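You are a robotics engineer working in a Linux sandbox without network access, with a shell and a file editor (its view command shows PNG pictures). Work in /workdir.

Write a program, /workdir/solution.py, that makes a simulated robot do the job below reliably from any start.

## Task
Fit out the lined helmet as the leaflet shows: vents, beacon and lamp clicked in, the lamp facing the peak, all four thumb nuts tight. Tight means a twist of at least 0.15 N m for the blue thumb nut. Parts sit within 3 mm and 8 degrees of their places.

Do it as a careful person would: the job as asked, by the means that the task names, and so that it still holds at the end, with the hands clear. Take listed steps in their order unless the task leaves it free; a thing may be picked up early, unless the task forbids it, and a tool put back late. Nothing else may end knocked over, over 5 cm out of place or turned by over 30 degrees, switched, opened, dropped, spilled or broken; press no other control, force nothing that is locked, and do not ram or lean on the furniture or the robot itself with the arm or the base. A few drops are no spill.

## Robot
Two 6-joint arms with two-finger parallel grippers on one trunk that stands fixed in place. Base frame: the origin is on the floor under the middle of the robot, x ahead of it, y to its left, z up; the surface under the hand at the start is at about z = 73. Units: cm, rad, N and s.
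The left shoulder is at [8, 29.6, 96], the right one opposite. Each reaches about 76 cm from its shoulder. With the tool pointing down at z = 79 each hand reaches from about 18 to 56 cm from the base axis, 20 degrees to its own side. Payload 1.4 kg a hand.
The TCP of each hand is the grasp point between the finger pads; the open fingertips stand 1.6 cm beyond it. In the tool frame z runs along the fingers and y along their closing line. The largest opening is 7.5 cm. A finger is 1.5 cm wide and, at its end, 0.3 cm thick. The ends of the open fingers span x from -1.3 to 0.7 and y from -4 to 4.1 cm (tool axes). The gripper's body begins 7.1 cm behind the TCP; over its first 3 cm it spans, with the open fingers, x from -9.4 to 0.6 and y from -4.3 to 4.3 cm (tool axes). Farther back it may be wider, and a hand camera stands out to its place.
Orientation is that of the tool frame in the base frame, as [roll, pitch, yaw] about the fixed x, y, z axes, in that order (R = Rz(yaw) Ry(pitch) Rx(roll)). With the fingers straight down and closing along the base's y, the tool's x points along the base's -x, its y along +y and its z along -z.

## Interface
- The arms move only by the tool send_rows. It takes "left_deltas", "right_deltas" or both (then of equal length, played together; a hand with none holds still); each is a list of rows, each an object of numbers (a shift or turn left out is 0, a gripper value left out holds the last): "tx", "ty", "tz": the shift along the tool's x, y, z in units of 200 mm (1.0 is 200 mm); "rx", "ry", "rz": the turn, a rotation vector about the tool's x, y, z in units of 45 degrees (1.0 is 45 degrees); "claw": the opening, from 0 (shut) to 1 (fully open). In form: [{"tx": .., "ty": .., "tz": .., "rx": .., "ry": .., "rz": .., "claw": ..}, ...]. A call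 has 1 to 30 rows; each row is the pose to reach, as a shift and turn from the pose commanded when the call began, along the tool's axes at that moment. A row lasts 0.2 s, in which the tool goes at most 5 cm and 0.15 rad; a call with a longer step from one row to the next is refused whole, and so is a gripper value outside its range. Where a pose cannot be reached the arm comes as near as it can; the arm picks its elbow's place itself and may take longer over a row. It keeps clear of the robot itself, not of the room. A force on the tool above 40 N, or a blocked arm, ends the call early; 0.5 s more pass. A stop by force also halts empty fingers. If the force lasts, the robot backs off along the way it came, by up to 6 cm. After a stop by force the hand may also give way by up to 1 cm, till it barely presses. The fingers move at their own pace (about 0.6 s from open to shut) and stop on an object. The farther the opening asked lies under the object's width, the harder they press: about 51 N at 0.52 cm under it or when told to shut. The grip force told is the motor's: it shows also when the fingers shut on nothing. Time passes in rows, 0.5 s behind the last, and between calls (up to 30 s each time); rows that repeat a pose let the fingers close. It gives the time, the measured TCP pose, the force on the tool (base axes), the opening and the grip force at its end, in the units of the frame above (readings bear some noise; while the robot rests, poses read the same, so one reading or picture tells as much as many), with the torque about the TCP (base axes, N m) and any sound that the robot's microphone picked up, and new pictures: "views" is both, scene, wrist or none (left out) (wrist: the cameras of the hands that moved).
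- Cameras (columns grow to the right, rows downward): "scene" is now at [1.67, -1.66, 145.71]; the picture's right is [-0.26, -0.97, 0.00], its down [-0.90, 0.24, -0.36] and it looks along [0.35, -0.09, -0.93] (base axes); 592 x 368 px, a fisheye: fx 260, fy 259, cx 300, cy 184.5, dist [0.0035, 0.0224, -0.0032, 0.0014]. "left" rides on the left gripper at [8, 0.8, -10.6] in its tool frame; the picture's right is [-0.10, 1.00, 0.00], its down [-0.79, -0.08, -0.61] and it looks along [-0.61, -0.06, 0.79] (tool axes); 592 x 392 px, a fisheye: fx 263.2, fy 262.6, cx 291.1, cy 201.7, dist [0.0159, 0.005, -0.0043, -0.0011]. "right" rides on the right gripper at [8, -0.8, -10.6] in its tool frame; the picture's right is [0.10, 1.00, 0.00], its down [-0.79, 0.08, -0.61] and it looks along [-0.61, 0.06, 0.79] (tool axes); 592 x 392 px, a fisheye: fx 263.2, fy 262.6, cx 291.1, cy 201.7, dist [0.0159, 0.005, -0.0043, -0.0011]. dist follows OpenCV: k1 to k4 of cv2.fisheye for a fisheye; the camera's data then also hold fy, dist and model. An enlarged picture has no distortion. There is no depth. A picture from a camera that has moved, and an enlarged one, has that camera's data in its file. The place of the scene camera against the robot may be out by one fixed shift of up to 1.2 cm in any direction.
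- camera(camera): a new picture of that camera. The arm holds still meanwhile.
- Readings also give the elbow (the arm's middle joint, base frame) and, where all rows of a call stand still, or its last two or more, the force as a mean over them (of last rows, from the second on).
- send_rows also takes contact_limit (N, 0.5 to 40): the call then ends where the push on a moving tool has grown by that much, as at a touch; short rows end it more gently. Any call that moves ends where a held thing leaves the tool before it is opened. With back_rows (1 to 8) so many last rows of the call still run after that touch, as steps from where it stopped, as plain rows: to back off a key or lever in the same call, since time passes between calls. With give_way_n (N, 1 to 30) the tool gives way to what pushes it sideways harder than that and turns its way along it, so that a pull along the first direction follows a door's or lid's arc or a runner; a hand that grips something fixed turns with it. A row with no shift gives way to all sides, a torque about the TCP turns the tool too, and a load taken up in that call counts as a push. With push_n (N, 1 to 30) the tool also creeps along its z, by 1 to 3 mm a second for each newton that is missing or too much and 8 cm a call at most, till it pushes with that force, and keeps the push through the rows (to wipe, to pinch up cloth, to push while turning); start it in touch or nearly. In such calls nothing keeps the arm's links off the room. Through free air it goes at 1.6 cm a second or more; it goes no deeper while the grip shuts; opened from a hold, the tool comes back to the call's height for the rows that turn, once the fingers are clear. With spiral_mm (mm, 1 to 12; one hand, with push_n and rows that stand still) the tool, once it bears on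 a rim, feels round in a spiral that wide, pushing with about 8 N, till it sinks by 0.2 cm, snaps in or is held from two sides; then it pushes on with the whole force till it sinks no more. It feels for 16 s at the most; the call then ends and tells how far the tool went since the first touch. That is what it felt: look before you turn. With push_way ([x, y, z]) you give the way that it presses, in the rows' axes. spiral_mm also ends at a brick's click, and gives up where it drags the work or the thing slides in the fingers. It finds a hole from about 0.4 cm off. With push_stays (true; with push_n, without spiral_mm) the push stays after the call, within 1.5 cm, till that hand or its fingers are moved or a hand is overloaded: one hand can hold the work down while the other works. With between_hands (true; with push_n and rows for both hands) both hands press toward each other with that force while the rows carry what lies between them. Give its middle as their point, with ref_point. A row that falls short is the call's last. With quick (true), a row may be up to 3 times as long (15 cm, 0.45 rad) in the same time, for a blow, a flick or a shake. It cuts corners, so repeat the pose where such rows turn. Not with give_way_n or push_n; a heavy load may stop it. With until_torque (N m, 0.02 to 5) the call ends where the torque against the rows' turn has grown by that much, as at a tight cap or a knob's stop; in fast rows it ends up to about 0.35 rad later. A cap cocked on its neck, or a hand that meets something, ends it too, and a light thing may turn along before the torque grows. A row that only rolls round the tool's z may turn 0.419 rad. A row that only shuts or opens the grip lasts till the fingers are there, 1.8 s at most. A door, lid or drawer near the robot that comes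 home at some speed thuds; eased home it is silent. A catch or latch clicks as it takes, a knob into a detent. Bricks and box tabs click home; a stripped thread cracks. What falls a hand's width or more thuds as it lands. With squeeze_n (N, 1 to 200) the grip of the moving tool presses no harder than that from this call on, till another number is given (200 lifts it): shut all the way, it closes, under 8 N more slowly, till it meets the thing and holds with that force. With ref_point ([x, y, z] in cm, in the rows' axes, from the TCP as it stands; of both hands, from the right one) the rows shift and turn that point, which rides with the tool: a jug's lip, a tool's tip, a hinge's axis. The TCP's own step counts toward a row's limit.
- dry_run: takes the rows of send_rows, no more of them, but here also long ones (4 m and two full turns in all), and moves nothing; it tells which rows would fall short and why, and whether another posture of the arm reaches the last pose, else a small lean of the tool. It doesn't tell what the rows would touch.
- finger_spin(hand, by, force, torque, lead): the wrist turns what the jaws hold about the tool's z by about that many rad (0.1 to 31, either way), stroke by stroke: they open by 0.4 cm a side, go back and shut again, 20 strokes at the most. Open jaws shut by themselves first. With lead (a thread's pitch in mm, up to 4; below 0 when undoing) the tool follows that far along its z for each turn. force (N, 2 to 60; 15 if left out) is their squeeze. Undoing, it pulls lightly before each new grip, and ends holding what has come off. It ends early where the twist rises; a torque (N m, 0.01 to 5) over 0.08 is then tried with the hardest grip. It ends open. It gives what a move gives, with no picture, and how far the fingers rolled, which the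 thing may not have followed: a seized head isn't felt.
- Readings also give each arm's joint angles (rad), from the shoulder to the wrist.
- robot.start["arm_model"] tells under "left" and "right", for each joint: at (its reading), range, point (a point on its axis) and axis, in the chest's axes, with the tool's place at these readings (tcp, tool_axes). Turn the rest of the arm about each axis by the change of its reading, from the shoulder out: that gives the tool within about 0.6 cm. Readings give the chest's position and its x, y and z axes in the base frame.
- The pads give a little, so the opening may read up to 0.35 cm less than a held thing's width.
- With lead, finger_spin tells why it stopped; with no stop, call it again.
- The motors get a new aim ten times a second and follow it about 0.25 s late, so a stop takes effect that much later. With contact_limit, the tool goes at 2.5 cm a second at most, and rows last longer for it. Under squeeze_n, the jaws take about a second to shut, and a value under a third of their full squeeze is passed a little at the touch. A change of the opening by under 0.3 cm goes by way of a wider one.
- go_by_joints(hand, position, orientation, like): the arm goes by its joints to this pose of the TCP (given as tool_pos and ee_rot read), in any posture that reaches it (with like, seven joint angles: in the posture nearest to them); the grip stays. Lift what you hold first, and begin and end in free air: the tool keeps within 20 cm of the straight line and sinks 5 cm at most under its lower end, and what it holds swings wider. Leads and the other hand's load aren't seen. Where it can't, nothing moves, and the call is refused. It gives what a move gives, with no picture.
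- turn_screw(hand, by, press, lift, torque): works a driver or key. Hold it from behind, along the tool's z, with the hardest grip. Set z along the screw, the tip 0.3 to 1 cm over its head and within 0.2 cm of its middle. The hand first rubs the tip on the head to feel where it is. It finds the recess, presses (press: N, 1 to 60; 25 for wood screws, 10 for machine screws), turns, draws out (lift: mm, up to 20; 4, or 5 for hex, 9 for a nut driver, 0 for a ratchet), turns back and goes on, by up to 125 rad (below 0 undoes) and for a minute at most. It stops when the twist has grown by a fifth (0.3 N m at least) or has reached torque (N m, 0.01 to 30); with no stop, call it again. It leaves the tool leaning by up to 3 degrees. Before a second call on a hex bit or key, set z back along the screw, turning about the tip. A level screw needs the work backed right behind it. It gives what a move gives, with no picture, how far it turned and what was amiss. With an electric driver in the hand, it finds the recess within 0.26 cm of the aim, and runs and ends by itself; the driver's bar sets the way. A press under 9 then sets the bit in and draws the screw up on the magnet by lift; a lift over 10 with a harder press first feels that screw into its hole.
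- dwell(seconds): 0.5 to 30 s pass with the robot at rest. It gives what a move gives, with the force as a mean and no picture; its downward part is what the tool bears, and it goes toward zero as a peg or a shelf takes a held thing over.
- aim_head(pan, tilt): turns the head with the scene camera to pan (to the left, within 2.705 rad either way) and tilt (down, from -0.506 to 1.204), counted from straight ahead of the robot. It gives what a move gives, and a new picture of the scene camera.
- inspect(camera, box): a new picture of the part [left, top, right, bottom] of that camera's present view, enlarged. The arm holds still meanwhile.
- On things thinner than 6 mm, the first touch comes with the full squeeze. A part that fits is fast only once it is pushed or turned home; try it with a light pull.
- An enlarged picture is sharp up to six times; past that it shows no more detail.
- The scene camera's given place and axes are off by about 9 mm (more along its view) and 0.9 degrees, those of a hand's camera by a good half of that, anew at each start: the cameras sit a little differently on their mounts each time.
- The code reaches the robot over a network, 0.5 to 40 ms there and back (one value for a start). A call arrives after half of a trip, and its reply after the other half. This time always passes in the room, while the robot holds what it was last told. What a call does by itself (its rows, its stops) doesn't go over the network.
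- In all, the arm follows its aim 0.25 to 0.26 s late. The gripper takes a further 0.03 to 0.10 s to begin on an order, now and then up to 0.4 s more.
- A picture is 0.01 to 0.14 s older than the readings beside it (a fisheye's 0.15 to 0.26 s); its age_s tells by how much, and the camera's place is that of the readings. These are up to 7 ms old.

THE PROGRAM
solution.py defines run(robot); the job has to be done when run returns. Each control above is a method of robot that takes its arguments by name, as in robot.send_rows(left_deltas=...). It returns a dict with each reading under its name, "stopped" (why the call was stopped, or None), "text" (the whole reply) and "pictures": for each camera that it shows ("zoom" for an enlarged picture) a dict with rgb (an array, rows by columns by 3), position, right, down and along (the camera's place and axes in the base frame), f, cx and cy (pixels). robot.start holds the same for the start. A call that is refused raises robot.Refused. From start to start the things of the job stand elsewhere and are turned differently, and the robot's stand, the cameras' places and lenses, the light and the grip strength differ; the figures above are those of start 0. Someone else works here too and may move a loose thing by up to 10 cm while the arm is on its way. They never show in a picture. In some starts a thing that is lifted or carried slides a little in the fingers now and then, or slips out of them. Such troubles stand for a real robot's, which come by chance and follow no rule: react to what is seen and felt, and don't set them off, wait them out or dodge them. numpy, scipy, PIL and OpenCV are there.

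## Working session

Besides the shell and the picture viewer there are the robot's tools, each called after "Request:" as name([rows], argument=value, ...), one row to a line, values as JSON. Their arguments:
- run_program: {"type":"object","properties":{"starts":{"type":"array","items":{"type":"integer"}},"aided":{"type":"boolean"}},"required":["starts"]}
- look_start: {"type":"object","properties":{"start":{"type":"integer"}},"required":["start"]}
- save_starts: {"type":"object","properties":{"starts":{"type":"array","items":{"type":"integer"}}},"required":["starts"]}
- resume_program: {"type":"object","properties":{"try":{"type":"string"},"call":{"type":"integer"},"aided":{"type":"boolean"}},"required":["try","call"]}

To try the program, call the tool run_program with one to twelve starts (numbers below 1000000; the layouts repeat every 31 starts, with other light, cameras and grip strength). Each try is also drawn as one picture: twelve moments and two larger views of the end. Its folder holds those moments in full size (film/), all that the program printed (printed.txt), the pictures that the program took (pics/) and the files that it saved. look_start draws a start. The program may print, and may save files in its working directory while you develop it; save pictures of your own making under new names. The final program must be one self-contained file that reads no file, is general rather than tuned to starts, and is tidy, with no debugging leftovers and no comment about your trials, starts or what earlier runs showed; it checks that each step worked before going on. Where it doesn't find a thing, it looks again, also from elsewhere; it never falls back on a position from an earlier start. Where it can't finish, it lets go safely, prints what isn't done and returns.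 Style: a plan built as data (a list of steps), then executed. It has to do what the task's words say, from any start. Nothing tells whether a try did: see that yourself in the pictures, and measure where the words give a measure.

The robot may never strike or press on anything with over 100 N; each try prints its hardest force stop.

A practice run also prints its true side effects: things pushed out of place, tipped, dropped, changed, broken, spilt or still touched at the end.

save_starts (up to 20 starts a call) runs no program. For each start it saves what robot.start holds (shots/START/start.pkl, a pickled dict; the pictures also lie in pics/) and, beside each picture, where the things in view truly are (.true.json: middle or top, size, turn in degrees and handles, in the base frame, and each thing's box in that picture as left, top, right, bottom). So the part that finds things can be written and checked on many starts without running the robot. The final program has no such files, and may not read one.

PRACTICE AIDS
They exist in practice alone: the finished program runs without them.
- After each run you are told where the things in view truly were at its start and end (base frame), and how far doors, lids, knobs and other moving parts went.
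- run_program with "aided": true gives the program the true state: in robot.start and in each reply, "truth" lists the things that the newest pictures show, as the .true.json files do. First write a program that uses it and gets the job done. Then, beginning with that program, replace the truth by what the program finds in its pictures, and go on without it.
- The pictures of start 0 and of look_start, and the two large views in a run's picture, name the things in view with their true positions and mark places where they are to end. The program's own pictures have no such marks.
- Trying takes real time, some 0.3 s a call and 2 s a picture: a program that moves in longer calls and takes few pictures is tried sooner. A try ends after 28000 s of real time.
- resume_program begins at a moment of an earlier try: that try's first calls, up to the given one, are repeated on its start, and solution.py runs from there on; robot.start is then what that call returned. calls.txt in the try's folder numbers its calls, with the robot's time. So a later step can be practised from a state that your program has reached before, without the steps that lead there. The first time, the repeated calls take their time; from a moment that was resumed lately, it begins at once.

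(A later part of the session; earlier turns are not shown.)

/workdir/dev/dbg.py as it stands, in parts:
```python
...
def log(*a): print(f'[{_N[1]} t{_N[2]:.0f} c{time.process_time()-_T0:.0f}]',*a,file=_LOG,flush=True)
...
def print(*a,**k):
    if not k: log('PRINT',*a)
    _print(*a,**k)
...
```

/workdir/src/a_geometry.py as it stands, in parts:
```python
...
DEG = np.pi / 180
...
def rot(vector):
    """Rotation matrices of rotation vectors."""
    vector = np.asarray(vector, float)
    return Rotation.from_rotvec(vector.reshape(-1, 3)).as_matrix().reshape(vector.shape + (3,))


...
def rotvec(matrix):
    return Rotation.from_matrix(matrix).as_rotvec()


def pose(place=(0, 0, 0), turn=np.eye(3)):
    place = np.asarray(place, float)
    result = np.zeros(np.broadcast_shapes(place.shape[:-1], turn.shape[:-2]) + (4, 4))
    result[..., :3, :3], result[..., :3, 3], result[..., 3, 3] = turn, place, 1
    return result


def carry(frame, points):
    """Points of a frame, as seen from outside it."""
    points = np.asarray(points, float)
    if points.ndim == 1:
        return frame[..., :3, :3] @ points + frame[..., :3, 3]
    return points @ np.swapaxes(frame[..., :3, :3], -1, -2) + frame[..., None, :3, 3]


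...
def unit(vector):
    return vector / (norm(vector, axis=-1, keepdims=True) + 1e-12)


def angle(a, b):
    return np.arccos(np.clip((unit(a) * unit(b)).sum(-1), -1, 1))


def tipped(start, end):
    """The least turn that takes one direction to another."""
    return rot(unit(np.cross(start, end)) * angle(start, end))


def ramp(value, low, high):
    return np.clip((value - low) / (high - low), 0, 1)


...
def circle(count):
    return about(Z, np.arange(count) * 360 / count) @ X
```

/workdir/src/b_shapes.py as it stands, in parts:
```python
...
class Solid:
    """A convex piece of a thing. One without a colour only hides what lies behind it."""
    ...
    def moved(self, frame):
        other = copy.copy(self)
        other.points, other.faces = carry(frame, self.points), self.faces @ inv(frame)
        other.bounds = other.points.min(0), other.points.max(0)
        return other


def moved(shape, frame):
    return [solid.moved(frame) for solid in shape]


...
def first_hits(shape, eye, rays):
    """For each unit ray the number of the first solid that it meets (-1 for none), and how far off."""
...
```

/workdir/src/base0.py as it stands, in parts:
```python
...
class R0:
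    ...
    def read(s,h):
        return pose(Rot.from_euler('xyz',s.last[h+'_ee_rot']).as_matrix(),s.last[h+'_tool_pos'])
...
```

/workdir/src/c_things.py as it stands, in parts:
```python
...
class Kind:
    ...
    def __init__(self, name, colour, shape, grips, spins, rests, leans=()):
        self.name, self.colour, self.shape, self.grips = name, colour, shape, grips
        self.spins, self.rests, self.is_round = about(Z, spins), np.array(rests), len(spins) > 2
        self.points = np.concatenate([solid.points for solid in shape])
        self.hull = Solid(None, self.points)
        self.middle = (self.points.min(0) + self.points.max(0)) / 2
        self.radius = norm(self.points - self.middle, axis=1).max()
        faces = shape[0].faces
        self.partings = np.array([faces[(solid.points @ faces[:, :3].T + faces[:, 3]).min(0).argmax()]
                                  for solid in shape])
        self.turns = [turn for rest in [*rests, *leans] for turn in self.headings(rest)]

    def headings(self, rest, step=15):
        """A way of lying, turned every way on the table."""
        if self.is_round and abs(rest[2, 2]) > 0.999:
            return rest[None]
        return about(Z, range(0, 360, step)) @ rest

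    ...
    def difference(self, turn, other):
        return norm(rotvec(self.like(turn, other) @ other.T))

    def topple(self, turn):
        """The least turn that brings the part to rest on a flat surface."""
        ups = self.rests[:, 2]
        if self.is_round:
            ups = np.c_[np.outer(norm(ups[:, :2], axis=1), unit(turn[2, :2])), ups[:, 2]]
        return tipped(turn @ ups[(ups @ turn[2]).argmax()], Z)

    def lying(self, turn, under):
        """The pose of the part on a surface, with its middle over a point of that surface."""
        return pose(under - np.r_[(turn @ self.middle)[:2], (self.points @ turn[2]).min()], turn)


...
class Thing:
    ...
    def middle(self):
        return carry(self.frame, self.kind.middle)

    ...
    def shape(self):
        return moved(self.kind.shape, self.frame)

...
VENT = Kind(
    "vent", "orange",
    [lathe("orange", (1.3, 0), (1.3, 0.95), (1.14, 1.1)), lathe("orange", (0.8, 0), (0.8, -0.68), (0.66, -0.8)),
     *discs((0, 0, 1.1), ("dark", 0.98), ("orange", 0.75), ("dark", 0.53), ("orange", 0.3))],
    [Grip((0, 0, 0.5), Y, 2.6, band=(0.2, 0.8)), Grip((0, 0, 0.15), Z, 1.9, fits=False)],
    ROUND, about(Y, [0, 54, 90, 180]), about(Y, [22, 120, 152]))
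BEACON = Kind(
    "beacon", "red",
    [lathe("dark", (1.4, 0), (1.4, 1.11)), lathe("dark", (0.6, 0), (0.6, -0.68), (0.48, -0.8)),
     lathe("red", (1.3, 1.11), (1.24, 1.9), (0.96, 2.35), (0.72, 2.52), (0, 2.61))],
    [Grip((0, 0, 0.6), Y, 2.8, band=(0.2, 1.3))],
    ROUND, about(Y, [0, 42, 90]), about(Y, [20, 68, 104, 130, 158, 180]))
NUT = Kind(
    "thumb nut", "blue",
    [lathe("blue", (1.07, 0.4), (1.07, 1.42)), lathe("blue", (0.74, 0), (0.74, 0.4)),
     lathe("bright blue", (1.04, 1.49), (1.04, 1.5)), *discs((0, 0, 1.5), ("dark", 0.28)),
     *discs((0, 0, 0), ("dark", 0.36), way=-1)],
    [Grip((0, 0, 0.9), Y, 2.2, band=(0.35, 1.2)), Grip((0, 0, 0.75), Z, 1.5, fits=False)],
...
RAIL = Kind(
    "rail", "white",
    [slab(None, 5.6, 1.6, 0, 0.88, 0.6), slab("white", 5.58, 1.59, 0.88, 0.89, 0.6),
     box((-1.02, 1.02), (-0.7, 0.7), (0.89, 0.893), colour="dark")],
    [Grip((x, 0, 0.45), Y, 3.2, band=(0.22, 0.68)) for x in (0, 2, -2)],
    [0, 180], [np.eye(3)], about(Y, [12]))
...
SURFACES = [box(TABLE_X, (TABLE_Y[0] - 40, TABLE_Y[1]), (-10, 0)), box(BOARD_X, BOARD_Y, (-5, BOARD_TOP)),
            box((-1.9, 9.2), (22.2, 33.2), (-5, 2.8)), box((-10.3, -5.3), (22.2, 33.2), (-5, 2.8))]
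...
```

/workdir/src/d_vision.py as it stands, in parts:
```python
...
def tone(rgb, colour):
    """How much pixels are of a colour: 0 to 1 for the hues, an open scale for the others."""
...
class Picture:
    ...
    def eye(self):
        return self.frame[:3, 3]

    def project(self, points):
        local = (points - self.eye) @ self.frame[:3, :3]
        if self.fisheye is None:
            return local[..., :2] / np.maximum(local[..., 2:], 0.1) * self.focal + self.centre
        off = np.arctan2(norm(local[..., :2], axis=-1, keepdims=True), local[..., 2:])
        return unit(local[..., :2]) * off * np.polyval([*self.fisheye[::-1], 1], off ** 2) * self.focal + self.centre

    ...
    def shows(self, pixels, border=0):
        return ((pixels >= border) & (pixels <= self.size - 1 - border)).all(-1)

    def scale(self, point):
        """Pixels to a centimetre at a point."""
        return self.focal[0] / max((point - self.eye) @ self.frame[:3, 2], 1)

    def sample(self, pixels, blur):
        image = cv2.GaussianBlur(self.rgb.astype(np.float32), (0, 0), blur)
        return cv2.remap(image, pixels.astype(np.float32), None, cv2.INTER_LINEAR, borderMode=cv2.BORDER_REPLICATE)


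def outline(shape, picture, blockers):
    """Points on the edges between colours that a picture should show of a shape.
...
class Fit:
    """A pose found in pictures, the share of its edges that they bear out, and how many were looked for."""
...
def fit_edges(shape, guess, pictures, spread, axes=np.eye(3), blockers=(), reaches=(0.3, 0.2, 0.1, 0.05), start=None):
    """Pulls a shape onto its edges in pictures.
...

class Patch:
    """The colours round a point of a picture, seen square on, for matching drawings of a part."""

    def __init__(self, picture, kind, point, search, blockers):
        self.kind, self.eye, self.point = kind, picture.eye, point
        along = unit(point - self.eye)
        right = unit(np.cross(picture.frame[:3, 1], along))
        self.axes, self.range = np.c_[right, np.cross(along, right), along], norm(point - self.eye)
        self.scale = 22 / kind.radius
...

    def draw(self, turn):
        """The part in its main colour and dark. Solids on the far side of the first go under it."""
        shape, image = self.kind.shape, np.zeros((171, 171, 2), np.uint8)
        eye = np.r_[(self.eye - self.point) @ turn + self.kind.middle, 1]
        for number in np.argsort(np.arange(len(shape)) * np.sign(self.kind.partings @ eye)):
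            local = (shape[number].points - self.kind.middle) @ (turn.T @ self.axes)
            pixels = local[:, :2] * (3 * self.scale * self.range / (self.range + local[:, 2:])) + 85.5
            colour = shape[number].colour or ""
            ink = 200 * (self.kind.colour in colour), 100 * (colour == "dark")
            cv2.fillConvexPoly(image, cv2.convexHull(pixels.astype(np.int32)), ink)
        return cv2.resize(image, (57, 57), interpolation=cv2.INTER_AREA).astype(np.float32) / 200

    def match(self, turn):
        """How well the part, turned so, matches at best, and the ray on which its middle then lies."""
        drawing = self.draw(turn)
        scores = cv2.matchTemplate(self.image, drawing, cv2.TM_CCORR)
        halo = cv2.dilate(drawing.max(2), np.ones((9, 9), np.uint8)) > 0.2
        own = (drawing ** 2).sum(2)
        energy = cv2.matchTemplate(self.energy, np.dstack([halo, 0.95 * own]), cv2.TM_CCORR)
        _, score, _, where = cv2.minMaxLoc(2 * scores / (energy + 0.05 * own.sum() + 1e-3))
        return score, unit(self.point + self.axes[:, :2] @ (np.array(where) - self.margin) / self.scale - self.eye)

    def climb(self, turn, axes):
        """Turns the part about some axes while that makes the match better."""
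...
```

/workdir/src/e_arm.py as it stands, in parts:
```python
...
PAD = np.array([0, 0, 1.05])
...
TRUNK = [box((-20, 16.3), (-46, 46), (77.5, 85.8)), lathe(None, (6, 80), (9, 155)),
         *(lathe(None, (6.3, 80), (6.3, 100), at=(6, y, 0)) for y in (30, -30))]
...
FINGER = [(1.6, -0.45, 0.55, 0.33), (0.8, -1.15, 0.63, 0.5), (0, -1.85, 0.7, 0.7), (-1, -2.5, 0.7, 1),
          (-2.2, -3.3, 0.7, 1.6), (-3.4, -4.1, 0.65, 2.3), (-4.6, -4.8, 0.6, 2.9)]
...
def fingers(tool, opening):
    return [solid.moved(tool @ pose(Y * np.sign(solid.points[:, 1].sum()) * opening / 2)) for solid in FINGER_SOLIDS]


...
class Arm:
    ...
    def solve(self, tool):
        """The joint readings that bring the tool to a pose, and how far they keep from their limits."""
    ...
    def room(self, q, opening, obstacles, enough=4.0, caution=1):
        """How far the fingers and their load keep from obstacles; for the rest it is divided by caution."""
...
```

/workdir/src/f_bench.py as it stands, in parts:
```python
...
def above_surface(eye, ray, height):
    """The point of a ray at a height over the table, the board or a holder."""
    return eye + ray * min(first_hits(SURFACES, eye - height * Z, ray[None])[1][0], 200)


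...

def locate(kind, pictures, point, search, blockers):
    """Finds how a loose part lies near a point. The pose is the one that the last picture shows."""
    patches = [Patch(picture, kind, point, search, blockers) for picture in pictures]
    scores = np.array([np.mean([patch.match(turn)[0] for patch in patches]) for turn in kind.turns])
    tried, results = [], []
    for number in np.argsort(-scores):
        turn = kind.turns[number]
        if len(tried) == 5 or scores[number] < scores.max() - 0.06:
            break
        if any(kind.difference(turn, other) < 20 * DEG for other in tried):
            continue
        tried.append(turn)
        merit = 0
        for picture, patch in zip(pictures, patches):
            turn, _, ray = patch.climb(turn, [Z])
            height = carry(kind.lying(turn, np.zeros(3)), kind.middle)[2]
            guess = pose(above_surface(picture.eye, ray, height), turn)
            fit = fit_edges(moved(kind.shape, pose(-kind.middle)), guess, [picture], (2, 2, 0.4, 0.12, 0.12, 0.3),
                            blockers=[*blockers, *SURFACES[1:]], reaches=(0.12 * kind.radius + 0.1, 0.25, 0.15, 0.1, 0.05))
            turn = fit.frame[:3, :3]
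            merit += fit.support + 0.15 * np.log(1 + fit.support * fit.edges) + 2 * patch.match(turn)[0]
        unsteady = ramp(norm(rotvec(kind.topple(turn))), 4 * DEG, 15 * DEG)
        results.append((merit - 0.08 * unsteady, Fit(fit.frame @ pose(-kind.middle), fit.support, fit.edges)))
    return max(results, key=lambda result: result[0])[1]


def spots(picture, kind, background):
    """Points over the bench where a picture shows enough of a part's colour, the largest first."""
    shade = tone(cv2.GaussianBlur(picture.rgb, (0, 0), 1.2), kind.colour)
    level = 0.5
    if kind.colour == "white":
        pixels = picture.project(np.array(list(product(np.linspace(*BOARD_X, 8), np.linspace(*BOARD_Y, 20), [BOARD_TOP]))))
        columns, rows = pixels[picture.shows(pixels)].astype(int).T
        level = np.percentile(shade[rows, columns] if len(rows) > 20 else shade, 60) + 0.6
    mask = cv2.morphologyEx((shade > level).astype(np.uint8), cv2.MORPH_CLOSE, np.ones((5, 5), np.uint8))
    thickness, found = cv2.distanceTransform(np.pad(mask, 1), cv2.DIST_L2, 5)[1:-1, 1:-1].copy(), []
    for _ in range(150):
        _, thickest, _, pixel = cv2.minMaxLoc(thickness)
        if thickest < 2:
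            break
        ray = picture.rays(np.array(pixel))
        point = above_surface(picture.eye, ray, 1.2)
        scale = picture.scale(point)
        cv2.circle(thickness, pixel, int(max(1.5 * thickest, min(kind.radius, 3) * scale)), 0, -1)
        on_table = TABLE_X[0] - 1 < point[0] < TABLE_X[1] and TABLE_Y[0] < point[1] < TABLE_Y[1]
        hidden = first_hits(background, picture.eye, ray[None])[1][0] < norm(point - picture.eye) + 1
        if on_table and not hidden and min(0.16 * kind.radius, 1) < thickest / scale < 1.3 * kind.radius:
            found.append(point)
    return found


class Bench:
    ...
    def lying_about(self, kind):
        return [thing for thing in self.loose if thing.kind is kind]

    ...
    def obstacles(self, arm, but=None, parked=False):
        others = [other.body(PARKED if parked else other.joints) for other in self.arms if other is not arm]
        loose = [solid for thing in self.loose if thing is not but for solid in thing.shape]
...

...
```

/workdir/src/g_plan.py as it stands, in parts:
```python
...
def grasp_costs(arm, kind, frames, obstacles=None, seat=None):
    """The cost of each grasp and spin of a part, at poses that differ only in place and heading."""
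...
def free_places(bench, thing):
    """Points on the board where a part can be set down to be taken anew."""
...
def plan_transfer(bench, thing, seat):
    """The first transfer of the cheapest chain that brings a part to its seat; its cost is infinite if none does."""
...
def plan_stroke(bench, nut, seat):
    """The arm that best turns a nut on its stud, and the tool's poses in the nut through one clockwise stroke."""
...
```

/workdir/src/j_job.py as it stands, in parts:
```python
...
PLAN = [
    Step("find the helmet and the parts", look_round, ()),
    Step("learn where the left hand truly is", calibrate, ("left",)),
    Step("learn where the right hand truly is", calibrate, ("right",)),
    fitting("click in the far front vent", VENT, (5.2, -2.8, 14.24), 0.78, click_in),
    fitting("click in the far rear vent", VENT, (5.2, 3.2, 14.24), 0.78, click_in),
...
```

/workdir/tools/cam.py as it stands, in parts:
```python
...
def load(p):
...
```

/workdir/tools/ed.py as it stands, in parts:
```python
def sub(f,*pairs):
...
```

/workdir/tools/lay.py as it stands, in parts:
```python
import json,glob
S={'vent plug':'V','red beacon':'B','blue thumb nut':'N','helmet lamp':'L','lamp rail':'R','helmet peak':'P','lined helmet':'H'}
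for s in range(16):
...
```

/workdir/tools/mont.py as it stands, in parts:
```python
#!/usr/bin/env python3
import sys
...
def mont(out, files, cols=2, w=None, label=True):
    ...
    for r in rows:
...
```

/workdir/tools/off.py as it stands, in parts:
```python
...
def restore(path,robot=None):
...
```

View /tmp/m.png

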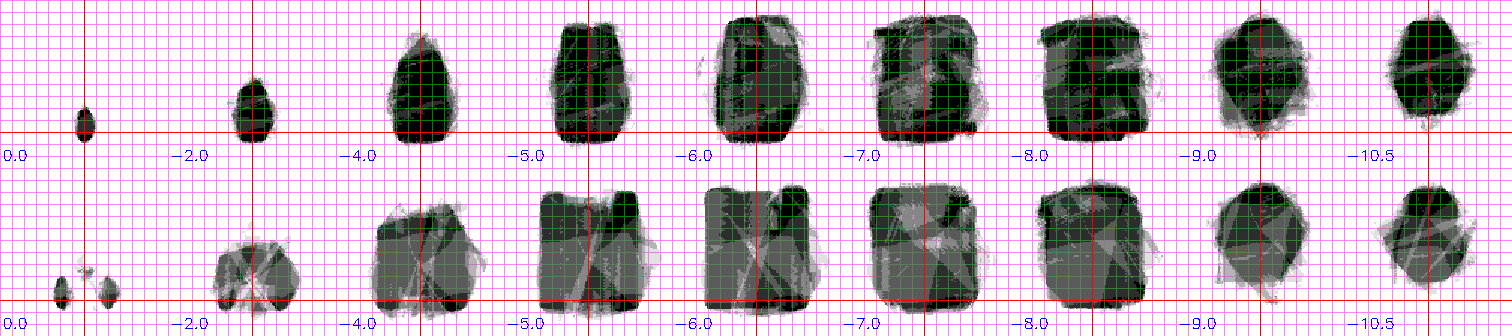

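```bash
cd /workdir
cat tools/ed.py; python3 - <<'E'
import sys; sys.path.insert(0,'tools')
from ed import sub
sub('e',(('FINGER = [','def fingers('),'''FINGER = [(1.6, -0.45, 0.55, 0.33), (0.8, -1.15, 0.63, 0.5), (0, -1.85, 0.7, 0.7), (-1, -2.9, 0.7, 1),
          (-2.2, -4.5, 0.7, 1.5), (-3.4, -6.1, 0.7, 2.05), (-4.7, -9.2, 0.7, 2.6)]
FINGER_POINTS = np.array([(x, y, z) for z, low, high, thickness in FINGER
                          for x in np.linspace(low, high, 3) for y in (0, thickness)])
FINGER_SOLIDS = [Solid(None, FINGER_POINTS[part] * (1, side, 1) + (0.05, 0, 0.05))
                 for side in (1, -1) for part in (slice(24), slice(18, None))]
# Balls round the rest of the hand: x, y, z, radius.
HAND_BALLS = np.array([(8.7, 0, -11.9, 2.2), (5, 0, -12.2, 1.3), (2, 0, -12.2, 1.3), (-7.5, 0, -10, 2.2),
                       (-4.4, 0, -10.5, 3.5), (-4.4, 0, -13.5, 3.4),
                       *product((-9, -4.5, 0.1), (-3.8, 0, 3.8), [-7.7], [0.75])])


'''))
sub('c',("dome = [circle(24) * (10.7, 13.4, 0) * np.cos(up) + Z * (1.2 + 13 * np.sin(up)) for up in np.linspace(0, 1.5, 8)]",
'''dome = [circle(24) * (11.1, 13.85, 0) * np.cos(up) ** 0.9 + Z * (1.2 + 12.9 * np.sin(up) ** 0.9)
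            for up in np.linspace(0, 1.5, 8)]'''))
E
grep -n "def fingers" src/e_arm.py
cat > tools/hard.py <<'E'
exec(open('/workdir/tools/off.py').read())
def up(k,x,y,z=0): return Thing(k,k.lying(np.eye(3),np.array([x,y,z])))
def cases():
    for s,t in [(1,up(VENT,16.5,7.6)),(2,up(VENT,16.9,3.9)),(2,up(NUT,15.5,-7.7)),(7,up(VENT,15.07,4.7)),(9,BEACON),(12,up(VENT,13.9,-5.9)),(12,up(NUT,-19.8,-31.7)),(13,up(NUT,-20.8,-38.4)),(13,up(NUT,-20.3,-6.6)),(14,up(VENT,16.3,9.1)),(14,up(VENT,11.9,30.4,1.2)),(14,RAIL),(15,up(VENT,13.8,-4.1))]:
        b=restore(sorted(glob.glob(f'/workdir/runs/019_start{s}/ck*.pkl'))[0])
        if isinstance(t,Kind): t=b.lying_about(t)[0]
        b.loose=[o for o in b.loose if norm(o.middle-t.middle)>2 and o.middle[2]>0]+[t]; yield s,b,t
def seat_of(k): return [s.details[1] for s in PLAN[3:] if s.details[0] is k][0]
E
cat > /tmp/a.py <<'E'
exec(open('/workdir/tools/hard.py').read())
R=Rotation.random(60000,random_state=0).as_matrix(); R=R[R[:,2,2]<-.2]
def feas(b,t,p,w,at=PAD,R=R):
    out=[]
    for arm in b.arms:
        T=pose(p,R)@pose(-at); q,sl=arm.solve(T); ok=sl>.05
        if ok.any(): r=arm.room(q[ok],w,b.obstacles(arm,but=t,parked=True),.5,3); out.append(T[ok][r>.12])
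        else: out.append(T[:0])
    return out
for s,b,t in cases():
    tr=plan_transfer(b,t,seat_of(t.kind)); g=t.kind.grips[0]; c=carry(t.frame,g.centre)
    F=feas(b,t,c+.15*Z,g.width+.6)
    D=''.join(str(min(9,sum(map(len,feas(b,t,c+d*(g.width/2+.9),0,1.6*Z,R[::5]))))) for d in circle(12))
    print(s,t.kind.name,t.middle,f'{tr.cost:.1f}',[(len(T),round(np.arcsin(np.abs(T[:,2,1]).min(initial=1))/DEG)) for T in F],'tip at 0,30..:',D)
E
time python3 /tmp/a.py
```

```text
def sub(f,*pairs):
    import glob
    f=(glob.glob(f'/workdir/src/{f}_*.py') or [f])[0]; s=open(f).read()
    for a,b in pairs:
        if isinstance(a,tuple):
            assert s.count(a[0])==1,(f,a[0],s.count(a[0])); i=s.index(a[0]); j=s.index(a[1],i+1) if a[1] else len(s); s=s[:i]+b+s[j:]
        else:
            assert s.count(a)==1,(f,a,s.count(a)); s=s.replace(a,b)
    open(f,'w').write(s)
30:def fingers(tool, opening):Traceback (most recent call last):
  File "/tmp/a.py", line 10, in <module>
    for s,b,t in cases():
                 ~~~~~^^
  File "<string>", line 7, in cases
AttributeError: 'tuple' object has no attribute 'loose'

real	0m0.578s
user	0m0.672s
sys	0m0.068s
```

```bash
cd /workdir && sed -i "s/ck\*.pkl'))\[0\])$/ck*.pkl'))[0])[0]/" tools/hard.py && time python3 /tmp/a.py
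```

```text
1 vent [16.5   7.6   0.96] 4.9 [(4, 2), (0, 90)] tip at 0,30..: 999999210215
2 vent [16.9   3.9   0.96] inf [(3, 9), (0, 90)] tip at 0,30..: 877974100136
2 thumb nut [15.5  -7.7   0.75] 0.8 [(0, 90), (36, 0)] tip at 0,30..: 999999999999
7 vent [15.07  4.7   0.96] 1.9 [(43, 0), (0, 90)] tip at 0,30..: 999999025599
9 beacon [20.68 33.48  1.41] inf [(11, 11), (0, 90)] tip at 0,30..: 999999999999
12 vent [13.9  -5.9   0.96] inf [(0, 90), (0, 90)] tip at 0,30..: 999910000999
12 thumb nut [-19.8  -31.7    0.75] 0.5 [(0, 90), (44, 0)] tip at 0,30..: 099999999999
13 thumb nut [-20.8  -38.4    0.75] inf [(0, 90), (0, 90)] tip at 0,30..: 999994159999
13 thumb nut [-20.3   -6.6    0.75] inf [(0, 90), (0, 90)] tip at 0,30..: 999822039999
14 vent [16.3   9.1   0.96] inf [(0, 90), (0, 90)] tip at 0,30..: 000010000000
14 vent [11.9  30.4   2.16] 4.8 [(168, 0), (0, 90)] tip at 0,30..: 999999999999Traceback (most recent call last):
  File "/tmp/a.py", line 11, in <module>
    tr=plan_transfer(b,t,seat_of(t.kind)); g=t.kind.grips[0]; c=carry(t.frame,g.centre)
  File "/workdir/solution.py", line 1317, in plan_transfer
    for _ in range(120):
                       ^
  File "/workdir/solution.py", line 1264, in grasp_costs
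    usable = (down[..., 2] > 0.5) & (np.abs(down[..., 1]) < (0.7 if obstacles else 0.3))
                                                  ^^^^^^^^^^^^^^^^
IndexError: too many indices for array: array is 1-dimensional, but 3 were indexed

real	0m15.832s
user	0m25.236s
sys	0m0.934s
```

```bash
cd /workdir && cp -r src /tmp/src_0630 && python3 - <<'E'
import sys; sys.path.insert(0,'tools')
from ed import sub
sub('d',(('class Patch:','    def draw('),'''def likeness(shape, picture, blockers):
    """The share of what a picture shows within a shape that its colours and the slopes of its faces explain."""
    corners = picture.project(np.concatenate([solid.points for solid in shape]))
    stride = np.ptp(corners, axis=0).max() / 46
    pixels = corners.min(0) + stride * (np.moveaxis(np.indices((50, 50))[::-1], 0, -1) - 1.5)
    rays = picture.rays(pixels).reshape(-1, 3)
    first, depth = first_hits([*shape, *blockers], picture.eye, rays)
    colours = sorted({solid.colour or "" for solid in shape})
    terms = np.zeros((len(rays), len(colours), 4), np.float32)
    for number, solid in enumerate(shape):
        hit = first == number
        faces = (picture.eye + rays[hit] * depth[hit, None]) @ solid.faces[:, :3].T + solid.faces[:, 3]
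        terms[hit, colours.index(solid.colour or "")] = np.c_[solid.faces[faces.argmax(1), :3], np.ones(hit.sum())]
    inside = terms[..., 3].sum(1).reshape(50, 50) * picture.shows(pixels)
    inside = cv2.GaussianBlur(inside, (0, 0), 1) > 0.97
    if inside.sum() < 60:
        return 0
    terms = cv2.GaussianBlur(terms.reshape(50, 50, -1), (0, 0), np.hypot(0.8, 1.3 / stride))[inside]
    shades = np.sqrt(picture.sample(pixels, blur=0.9 * stride)[inside])
    rest = shades - terms @ np.linalg.solve(terms.T @ terms + 0.1 * np.eye(terms.shape[1]), terms.T @ shades)
    return 1 - rest.var(0).sum() / (shades.var(0).sum() + 1e-3)


class Patch:
    """The colours round a point of a picture, seen square on, for matching drawings of a part."""

    def __init__(self, picture, kind, point, search, blockers):
        self.kind, self.eye, self.point = kind, picture.eye, point
        along = unit(point - self.eye)
        right = unit(np.cross(picture.frame[:3, 1], along))
        self.axes, self.range = np.c_[right, np.cross(along, right), along], norm(point - self.eye)
        self.scale = 22 / kind.radius
        self.margin = int(search * self.scale) + 1
        grid = np.moveaxis(np.indices([57 + 2 * self.margin] * 2)[::-1], 0, -1) - 28 - self.margin
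        places = point + grid / self.scale @ self.axes[:, :2].T
        rgb = picture.sample(picture.project(places), blur=max(0.5, 0.4 * picture.scale(point) / self.scale))
        depth = first_hits(blockers, self.eye, unit(places - self.eye).reshape(-1, 3))[1].reshape(grid.shape[:2])
        self.seen = (picture.shows(picture.project(places)) & (depth > self.range - 1.5)).astype(np.float32)
        main, dark = tone(rgb, kind.colour), tone(rgb, "dark")
        if kind.colour == "white":
            main = ramp(main, np.median(main), np.percentile(main, 98) + 0.01)
        main = cv2.morphologyEx(main, cv2.MORPH_CLOSE, np.ones([int(0.25 * self.scale) * 2 + 1] * 2, np.uint8))
        dark = ramp(dark - np.percentile(dark, 30), 0.4, 1.4) * (1 - main)
        self.image = np.dstack([main, 0.5 * dark]).astype(np.float32) * self.seen[..., None]
        self.energy = np.dstack([(self.image ** 2).sum(2), self.seen])

'''),
('''            local = (shape[number].points''','''            if shape[number].is_mark and self.kind.is_round:
                continue
            local = (shape[number].points'''))
E
cat > tools/vis.py <<'E'
exec(open('/workdir/tools/off.py').read())
cv2.setNumThreads(1)
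NAMES={'vent':'vent plug','beacon':'red beacon','thumb nut':'blue thumb nut','lamp':'helmet lamp','rail':'lamp rail','peak':'helmet peak'}
def samples(pat='020_*'):
    for f in sorted(glob.glob(f'/workdir/runs/{pat}/samples.pkl')):
        S,tiles=restore(f)
        for i,s in enumerate(S):
            s['id']=f"{f.split('start')[1].split('/')[0]}.{i}"; k=s['kind']
            T=[t for t in (s['truth'] or []) if t['name']==NAMES[k.name] and norm(carry(s['stand'],t['centre'])[:2]-s['point'][:2])<max(2.5,.8*k.radius)]
            s['t']=T[0] if T else None; yield s
def wrong(s,F):
    t,k=s['t'],s['kind']; e=abs(angle(F[:3,2],Z)/DEG-t['tilt'])
    if not k.is_round and t['tilt']<30: m=180 if k is RAIL else 360; e=max(e,abs((np.arctan2(F[1,0],F[0,0])/DEG-t['yaw']+m/2)%m-m/2))
    return e
def crop(p,shape,T,txt,blockers=(),size=200):
    c=p.project(carry(T,np.concatenate([s.points for s in shape]))); k=size/(np.ptp(c,axis=0).max()*1.4+20); c=(c.min(0)+c.max(0))/2
    im=cv2.warpAffine(p.rgb,np.c_[np.eye(2)*k,size/2-k*c],(size,size),flags=cv2.INTER_CUBIC)
    for x in (p.project(outline(moved(shape,T),p,blockers)[0])-c)*k+size/2: cv2.circle(im,tuple(int(v) for v in (x*8).round()),7,(0,255,0),-1,cv2.LINE_AA,3)
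    cv2.putText(im,txt,(2,12),0,.42,(255,0,255),1); return im
E
cat > /tmp/feat.py <<'E'
exec(open('/workdir/tools/vis.py').read())
out={}
for n,s in enumerate(samples()):
    if n%2!=int(sys.argv[1]): continue
    kind,picture,blockers=s['kind'],s['pictures'][-1],s['blockers']
    patch=Patch(picture,kind,s['point'],s['search'],blockers); scores=np.array([patch.match(t)[0] for t in kind.turns]); tried=[]; R=[]
    for number in [0]*kind.is_round+list(np.argsort(-scores)):
        turn=kind.turns[number]
        if len(tried)==14 or tried and scores[number]<scores.max()-.2: break
        if any(kind.difference(turn,o)<20*DEG for o in tried): continue
        tried.append(turn); turn,_,ray=patch.climb(turn,[Z]); height=carry(kind.lying(turn,np.zeros(3)),kind.middle)[2]
        guess=pose(above_surface(picture.eye,ray,height),turn); B=[*blockers,*SURFACES[1:]]
        fit=fit_edges(moved(kind.shape,pose(-kind.middle)),guess,[picture],(2,2,.4,.12,.12,.3),blockers=B,reaches=(.12*kind.radius+.1,.25,.15,.1,.05))
        F=fit.frame@pose(-kind.middle); turn=F[:3,:3]
        R.append((F,[wrong(s,F) if s['t'] else -1,scores.max()-scores[number],fit.support,np.log(1+fit.support*fit.edges),patch.match(turn)[0],likeness(moved(kind.shape,F),picture,B),ramp(norm(rotvec(kind.topple(turn))),4*DEG,15*DEG)]))
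    out[s['id']]=(kind.name,len(s['pictures']),[r[0] for r in R],np.array([r[1] for r in R]))
pickle.dump(out,open(f'/tmp/feat{sys.argv[1]}.pkl','wb'))
E
export OMP_NUM_THREADS=1 OPENBLAS_NUM_THREADS=1; time (python3 /tmp/feat.py 0 & python3 /tmp/feat.py 1; wait)
cat > /tmp/ev.py <<'E'
import pickle,numpy as np
np.set_printoptions(suppress=True,precision=2,linewidth=200)
D={**pickle.load(open('/tmp/feat0.pkl','rb')),**pickle.load(open('/tmp/feat1.pkl','rb'))}
P={k:v for k,v in D.items() if v[3][0,0]>=0}; print(len(D),len(P),'no good cand',[(k,v[0]) for k,v in P.items() if v[3][:,0].min()>10])
for w in ([1,.15,2,0,-.08],[1,.15,2,1,-.08],[1,.15,2,2,-.08],[1,0,1,2,-.08],[0,0,0,1,0],[1,.15,2,2,-.2]):
    print(w,[(k,v[0][-4:],v[1]) for k,v in P.items() if v[3][(v[3][:,2:]@w).argmax(),0]>10][:22])
E
python3 /tmp/ev.py
```

```text
433 278 no good cand [('31.8', 'thumb nut'), ('33.14', 'thumb nut'), ('34.1', 'vent'), ('43.21', 'lamp'), ('33.3', 'vent'), ('33.27', 'vent'), ('41.46', 'peak')]
[1, 0.15, 2, 0, -0.08] [('31.4', 'acon', 1), ('31.8', ' nut', 1), ('33.8', ' nut', 1), ('33.12', ' nut', 1), ('33.14', ' nut', 1), ('34.1', 'vent', 1), ('34.7', ' nut', 1), ('34.9', ' nut', 1), ('43.21', 'lamp', 2), ('33.3', 'vent', 1), ('33.9', ' nut', 1), ('33.13', ' nut', 1), ('33.27', 'vent', 2), ('41.46', 'peak', 2)]
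[1, 0.15, 2, 1, -0.08] [('31.8', ' nut', 1), ('33.8', ' nut', 1), ('33.12', ' nut', 1), ('33.14', ' nut', 1), ('34.1', 'vent', 1), ('34.7', ' nut', 1), ('34.9', ' nut', 1), ('43.21', 'lamp', 2), ('33.3', 'vent', 1), ('33.9', ' nut', 1), ('33.13', ' nut', 1), ('33.27', 'vent', 2), ('41.46', 'peak', 2)]
[1, 0.15, 2, 2, -0.08] [('31.8', ' nut', 1), ('33.8', ' nut', 1), ('33.12', ' nut', 1), ('33.14', ' nut', 1), ('34.1', 'vent', 1), ('34.7', ' nut', 1), ('34.9', ' nut', 1), ('40.2', 'vent', 1), ('43.21', 'lamp', 2), ('33.3', 'vent', 1), ('33.9', ' nut', 1), ('33.13', ' nut', 1), ('33.27', 'vent', 2), ('41.46', 'peak', 2)]
[1, 0, 1, 2, -0.08] [('31.8', ' nut', 1), ('33.8', ' nut', 1), ('33.12', ' nut', 1), ('33.14', ' nut', 1), ('34.1', 'vent', 1), ('34.7', ' nut', 1), ('34.9', ' nut', 1), ('40.2', 'vent', 1), ('43.21', 'lamp', 2), ('33.3', 'vent', 1), ('33.9', ' nut', 1), ('33.13', ' nut', 1), ('33.27', 'vent', 2), ('41.46', 'peak', 2)]
[0, 0, 0, 1, 0] [('31.4', 'acon', 1), ('31.8', ' nut', 1), ('31.18', 'acon', 2), ('31.24', 'peak', 2), ('33.8', ' nut', 1), ('33.12', ' nut', 1), ('33.14', ' nut', 1), ('33.28', 'acon', 2), ('33.32', 'lamp', 2), ('34.1', 'vent', 1), ('34.7', ' nut', 1), ('34.37', 'lamp', 2), ('36.4', 'acon', 1), ('37.4', 'acon', 1), ('37.20', 'acon', 2), ('37.26', 'peak', 2), ('39.4', 'acon', 1), ('39.8', ' nut', 1), ('39.32', 'acon', 2), ('39.38', 'peak', 2), ('40.2', 'vent', 1), ('43.1', 'vent', 1)]
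[1, 0.15, 2, 2, -0.2] [('31.8', ' nut', 1), ('33.8', ' nut', 1), ('33.12', ' nut', 1), ('33.14', ' nut', 1), ('34.1', 'vent', 1), ('34.7', ' nut', 1), ('40.2', 'vent', 1), ('43.21', 'lamp', 2), ('33.3', 'vent', 1), ('33.9', ' nut', 1), ('33.13', ' nut', 1), ('33.27', 'vent', 2), ('41.46', 'peak', 2)]
real	3m43.223s
user	7m13.578s
sys	0m2.955s
```

```bash
cd /workdir && cat > /tmp/show.py <<'E'
exec(open('/workdir/tools/vis.py').read())
D={**pickle.load(open('/tmp/feat0.pkl','rb')),**pickle.load(open('/tmp/feat1.pkl','rb'))}; w=[1,.15,2,1,-.1]; A=[];N=[]
for s in samples():
    v=D[s['id']]; i=(v[3][:,2:]@w).argmax(); f=v[3][i]; F=v[2][i]; k=s['kind']; z=carry(F,k.middle)[2]
    im=lambda:crop(s['pictures'][-1],k.shape,F,f"{s['id']} {f[2]:.2f} {f[4]:.2f} {f[5]:.2f} {s['t']['tilt'] if s['t'] else 'N'}",s['blockers'])
    if s['t'] and z>-1 and (f[0]>10 or f[2]<.55 or f[4]<.8): A.append(im())
    if not s['t'] and z>-1: N.append((f[2]+f[4],im()))
N.sort(key=lambda x:-x[0]); print(len(A),len(N)); mont('/tmp/m.png',A[:24]+[n[1] for n in N[:16]],8,label=False)
E
python3 /tmp/show.py
```

```text
14 85
```

View /tmp/m.png

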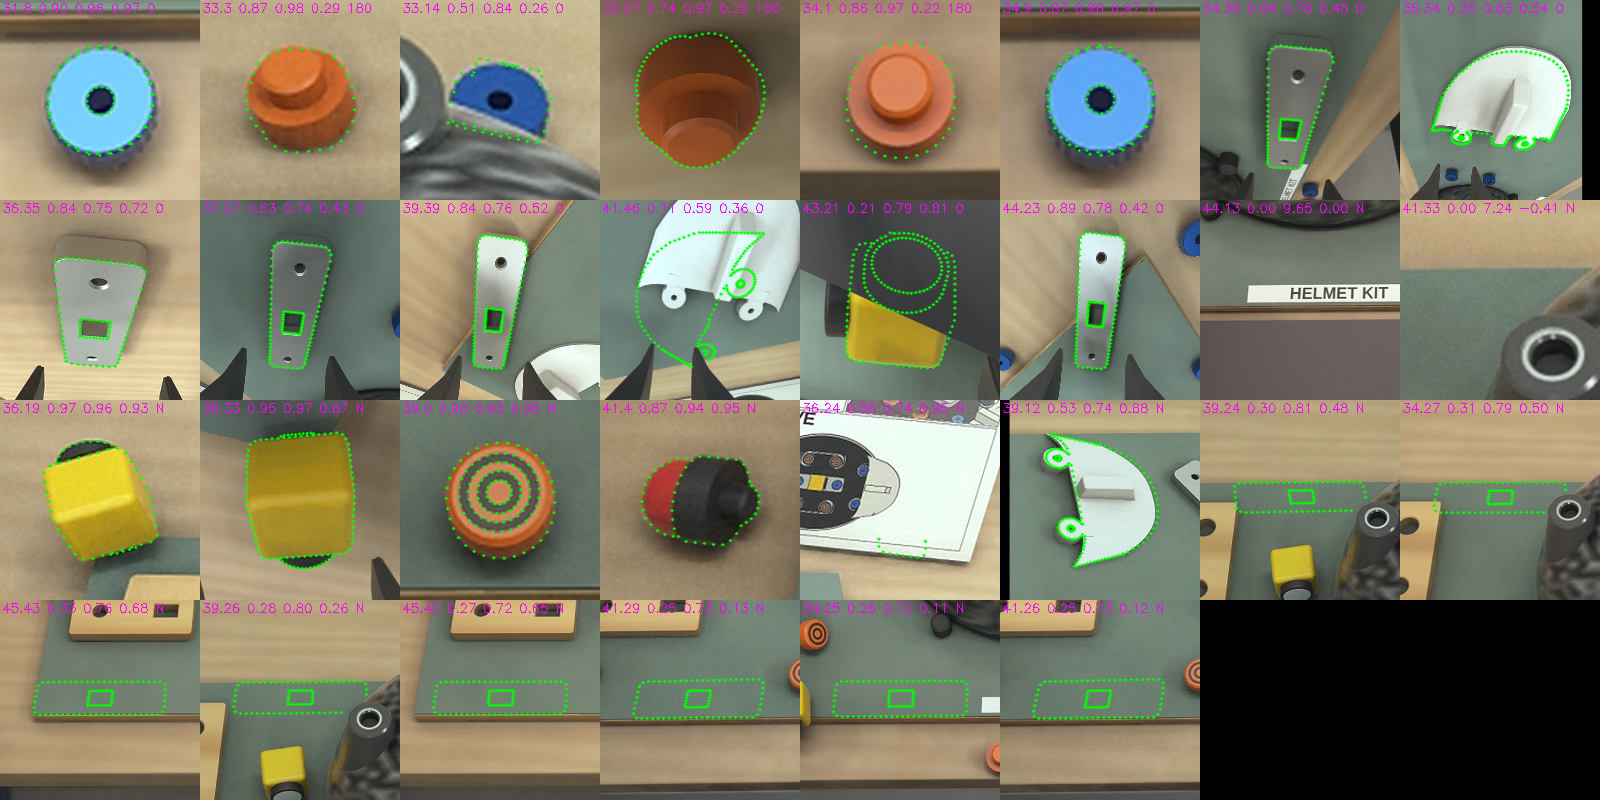

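```bash
cd /workdir && python3 - <<'E'
import sys; sys.path.insert(0,'tools')
from ed import sub
sub('a',("    return rot(unit(np.cross(start, end)) * angle(start, end))","    return rot(unit(np.cross(start, end + np.array([2, 3, 5]) * 1e-8)) * angle(start, end))"))
sub('c',("        self.turns = [turn for rest in [*rests, *leans] for turn in self.headings(rest)]\n",
"""        self.resting = [turn for rest in rests for turn in self.headings(rest)]
        self.leaning = [turn for lean in [rests[0], *leans] for turn in self.headings(lean)]
"""))
sub('d',("0.05 * own.sum() + 1e-3))","0.05 * own.sum() + 1))"))
sub('f',(('def locate(','def spots('),'''def likely_turns(patch, turns, count):
    """Those turns of a part whose outlines match best, no two of them alike, with their scores."""
    chosen = []
    for score, turn in sorted(((patch.match(turn)[0], turn) for turn in turns), key=lambda entry: -entry[0]):
        if len(chosen) < count and all(patch.kind.difference(turn, other) > 25 * DEG for _, other in chosen):
            chosen.append((score, turn))
    return chosen


def locate(kind, picture, point, search, blockers):
    """Finds how a loose part lies near a point."""
    patch, blockers = Patch(picture, kind, point, search, blockers), [*blockers, *SURFACES[1:]]
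    guesses = [(*guess, 0.012) for guess in [(0.9, kind.rests[0]), *likely_turns(patch, kind.resting[1:], 8)]]
    guesses += [(*guess, 0.15) for guess in likely_turns(patch, kind.leaning, 3)]
    enough, results = max(guess[0] for guess in guesses[1:]) - 0.12, []
    for score, turn, play in guesses:
        if score < enough:
            continue
        turn, _, ray = patch.climb(turn, [Z])
        height = carry(kind.lying(turn, np.zeros(3)), kind.middle)[2]
        fit = fit_edges(moved(kind.shape, pose(-kind.middle)), pose(above_surface(picture.eye, ray, height), turn),
                        [picture], (2, 2, 0.4, play, play, 0.3), blockers=blockers,
                        reaches=(0.12 * kind.radius + 0.1, 0.25, 0.15, 0.1, 0.05))
        frame, turn = fit.frame @ pose(-kind.middle), fit.frame[:3, :3]
        score, unsteady = patch.match(turn)[0], ramp(norm(rotvec(kind.topple(turn))), 2 * DEG, 8 * DEG)
        merit = (fit.support + 0.15 * np.log(1 + fit.support * fit.edges) + 2 * score - 0.12 * unsteady
                 + likeness(moved(kind.shape, frame), picture, blockers))
        support = fit.support * ramp(fit.edges, 0, 10 * kind.radius) * ramp(score, 0.4, 0.7)
        results.append((merit, Fit(frame, support, fit.edges)))
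    return max(results, key=lambda result: result[0])[1]


'''))
E
cat > /tmp/feat.py <<'E'
exec(open('/workdir/tools/vis.py').read())
out={}
for n,s in enumerate(samples()):
    if n%2!=int(sys.argv[1]) or s['point'][2]<0: continue
    r=locate(s['kind'],s['pictures'][-1],s['point'],s['search'],s['blockers']+moved(TRUNK[:1],s['stand'])); out[s['id']]=(r.frame,r.support,r.edges)
pickle.dump(out,open(f'/tmp/feat{sys.argv[1]}.pkl','wb'))
E
cat > /tmp/show.py <<'E'
exec(open('/workdir/tools/vis.py').read())
D={**pickle.load(open('/tmp/feat0.pkl','rb')),**pickle.load(open('/tmp/feat1.pkl','rb'))}; A=[]; P={};N={}
for s in samples():
    if s['id'] not in D: continue
    F,sup,n=D[s['id']]; k=s['kind']; z=carry(F,k.middle)[2]
    im=lambda:crop(s['pictures'][-1],k.shape,F,f"{s['id']} {sup:.2f} t{angle(F[:3,2],Z)/DEG:.0f} {s['t']['tilt'] if s['t'] else 'N'} z{z:.0f}",s['blockers'])
    if z<-1: continue
    (P if s['t'] else N).setdefault((k.name,len(s['pictures'])),[]).append(sup)
    if s['t'] and (wrong(s,F)>6 or sup<.55) or not s['t'] and .33<sup<.8: A.append(im())
for k in P: print(k,np.sort(P[k])[:4],np.sort(N.get(k,[]))[-4:])
mont('/tmp/m.png',A[:24],8,label=False)
E
export OMP_NUM_THREADS=1 OPENBLAS_NUM_THREADS=1; time (python3 /tmp/feat.py 0 & python3 /tmp/feat.py 1; wait); python3 /tmp/show.py
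```

```text
('vent', 1) [0.75 0.88 0.88 0.89] [0.98]
('beacon', 1) [0.74 0.85 0.85 0.86] [0.85]
('thumb nut', 1) [0.53 0.78 0.79 0.86] []
('lamp', 1) [0.82 0.83 0.83 0.84] [0.97]
('peak', 1) [0.82 0.84 0.84 0.84] [0.23 0.24 0.24 0.68]
('rail', 1) [0.86 0.87 0.88 0.89] [0.28 0.3  0.31 0.33]
('vent', 2) [0.4  0.75 0.78 0.93] []
('beacon', 2) [0.81 0.82 0.82 0.84] []
('thumb nut', 2) [0.69 0.7  0.72 0.74] [0.]
('lamp', 2) [0.75 0.82 0.86 0.86] [0.96]
('peak', 2) [0.05 0.11 0.75 0.8 ] []
('rail', 2) [0.81 0.83 0.84 0.84] []
real	3m13.287s
user	6m12.623s
sys	0m2.947s
```

View /tmp/m.png

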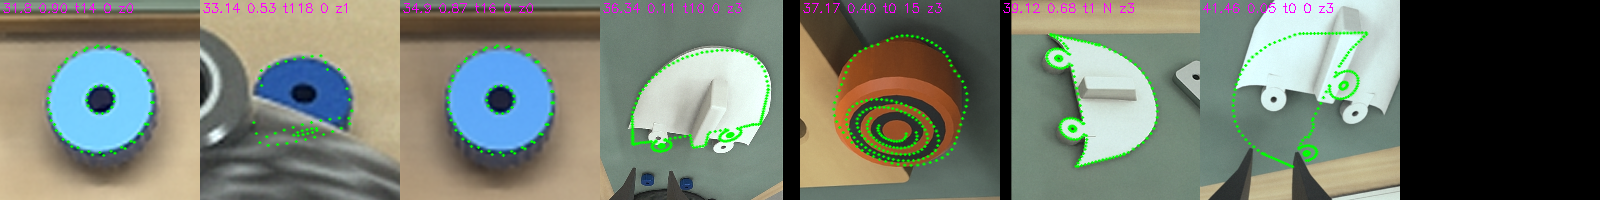

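```bash
cd /workdir && cat > /tmp/a.py <<'E'
exec(open('/workdir/tools/hard.py').read())
b=restore(sorted(glob.glob(f'/workdir/runs/019_start14/ck*.pkl'))[0])[0]
t=b.lying_about(RAIL)[0]; print([grasp_costs(a,RAIL,t.frame[None],b.obstacles(a,but=t,parked=True)).min() for a in b.arms], len(free_places(b,t)))
b.loose=[]
for a in b.arms: a.offsets*=0; a.sag*=0
for x,y in product((37.5,47.5,52.5,57.5),(-10,0,10)):
    for a in b.arms: a.stand=pose((-x,-y,-73))
    b.fitted=[]; o=[]
    for s in PLAN[3:]:
        if s.skill is install:
            k,seat,_=s.details; c=min(grasp_costs(a,k,seat.frame[None],b.obstacles(a,parked=True),seat).min() for a in b.arms); o.append(f'{k.name[-4:]}{c:.1f}'); b.fitted.append(Thing(k,seat.frame))
        else:
            try: a,S=plan_stroke(b,b.fitted[-1],seat); o.append(f'({(len(S)-1)*7.5:.0f}@{pit(S[0])})')
            except Trouble: o.append('(X)')
    print(x,y,' '.join(o))
E
time python3 /tmp/a.py
```

```text
[inf, 0.21863751970537879] 0
37.5 -10 vent0.3 vent0.3 vent0.3 vent0.3 acon0.2 rail0.0  nut0.2 (120@10)  nut0.2 (120@5) peak0.0  nut0.1 (120@5)  nut0.1 (120@5) lamp0.0
37.5 0 vent0.3 vent0.3 vent0.2 vent0.3 acon0.2 rail0.0  nut0.2 (120@10)  nut0.2 (120@20) peak0.1  nut0.1 (120@10)  nut0.1 (120@20) lamp0.0
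37.5 10 vent0.2 vent0.3 vent0.2 vent0.3 acon0.2 rail0.0  nut0.2 (120@5)  nut0.2 (120@10) peak0.0  nut0.1 (120@15)  nut0.1 (120@5) lamp0.0
47.5 -10 vent0.3 vent0.4 vent0.3 vent0.3 acon0.2 rail0.1  nut0.2 (120@20)  nut0.2 (120@20) peak0.0  nut0.2 (120@20)  nut0.1 (120@5) lamp0.1
47.5 0 vent0.6 vent0.7 vent0.3 vent0.3 acon0.2 rail0.2  nut0.3 (120@20)  nut0.2 (120@25) peak0.1  nut0.2 (105@20)  nut0.1 (105@10) lamp0.3
47.5 10 vent0.5 vent0.4 vent0.2 vent0.3 acon0.2 rail0.1  nut0.2 (120@15)  nut0.2 (120@20) peak0.1  nut0.3 (90@25)  nut0.1 (120@20) lamp0.1
52.5 -10 vent0.6 vent0.8 vent0.3 vent0.3 acon0.4 rail0.1  nut0.3 (90@25)  nut0.2 (120@25) peak0.7  nut0.2 (105@25)  nut0.1 (120@20) lamp0.3
52.5 0 vent1.0 vent1.1 vent0.3 vent0.4 acon0.3 rail1.3  nut0.5 (90@25)  nut0.4 (90@25) peak0.1  nut0.3 (105@30)  nut0.2 (90@20) lamp1.1
52.5 10 vent1.0 vent0.7 vent0.3 vent0.3 acon0.2 rail0.1  nut0.3 (105@20)  nut0.3 (90@25) peak1.3  nut0.8 (60@35)  nut0.2 (105@25) lamp0.6
57.5 -10 vent1.2 vent1.8 vent0.3 vent0.5 acon1.0 rail0.7  nut0.6 (75@35)  nut0.4 (90@30) peak2.6  nut0.6 (90@35)  nut0.2 (105@25) lamp1.1
57.5 0 vent1.8 vent2.1 vent0.8 vent0.6 acon0.5 rail1.4  nut1.0 (60@35)  nut0.8 (60@35) peak0.7  nut1.0 (75@40)  nut0.2 (75@25) lamp1.9
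57.5 10 vent2.1 vent1.5 vent0.5 vent0.4 acon0.3 rail1.1  nut0.5 (90@30)  nut0.8 (75@35) peak1.1  nut1.8 (60@45)  nut0.5 (75@30) lamp1.2
real	0m5.534s
user	0m9.706s
sys	0m0.555s
```

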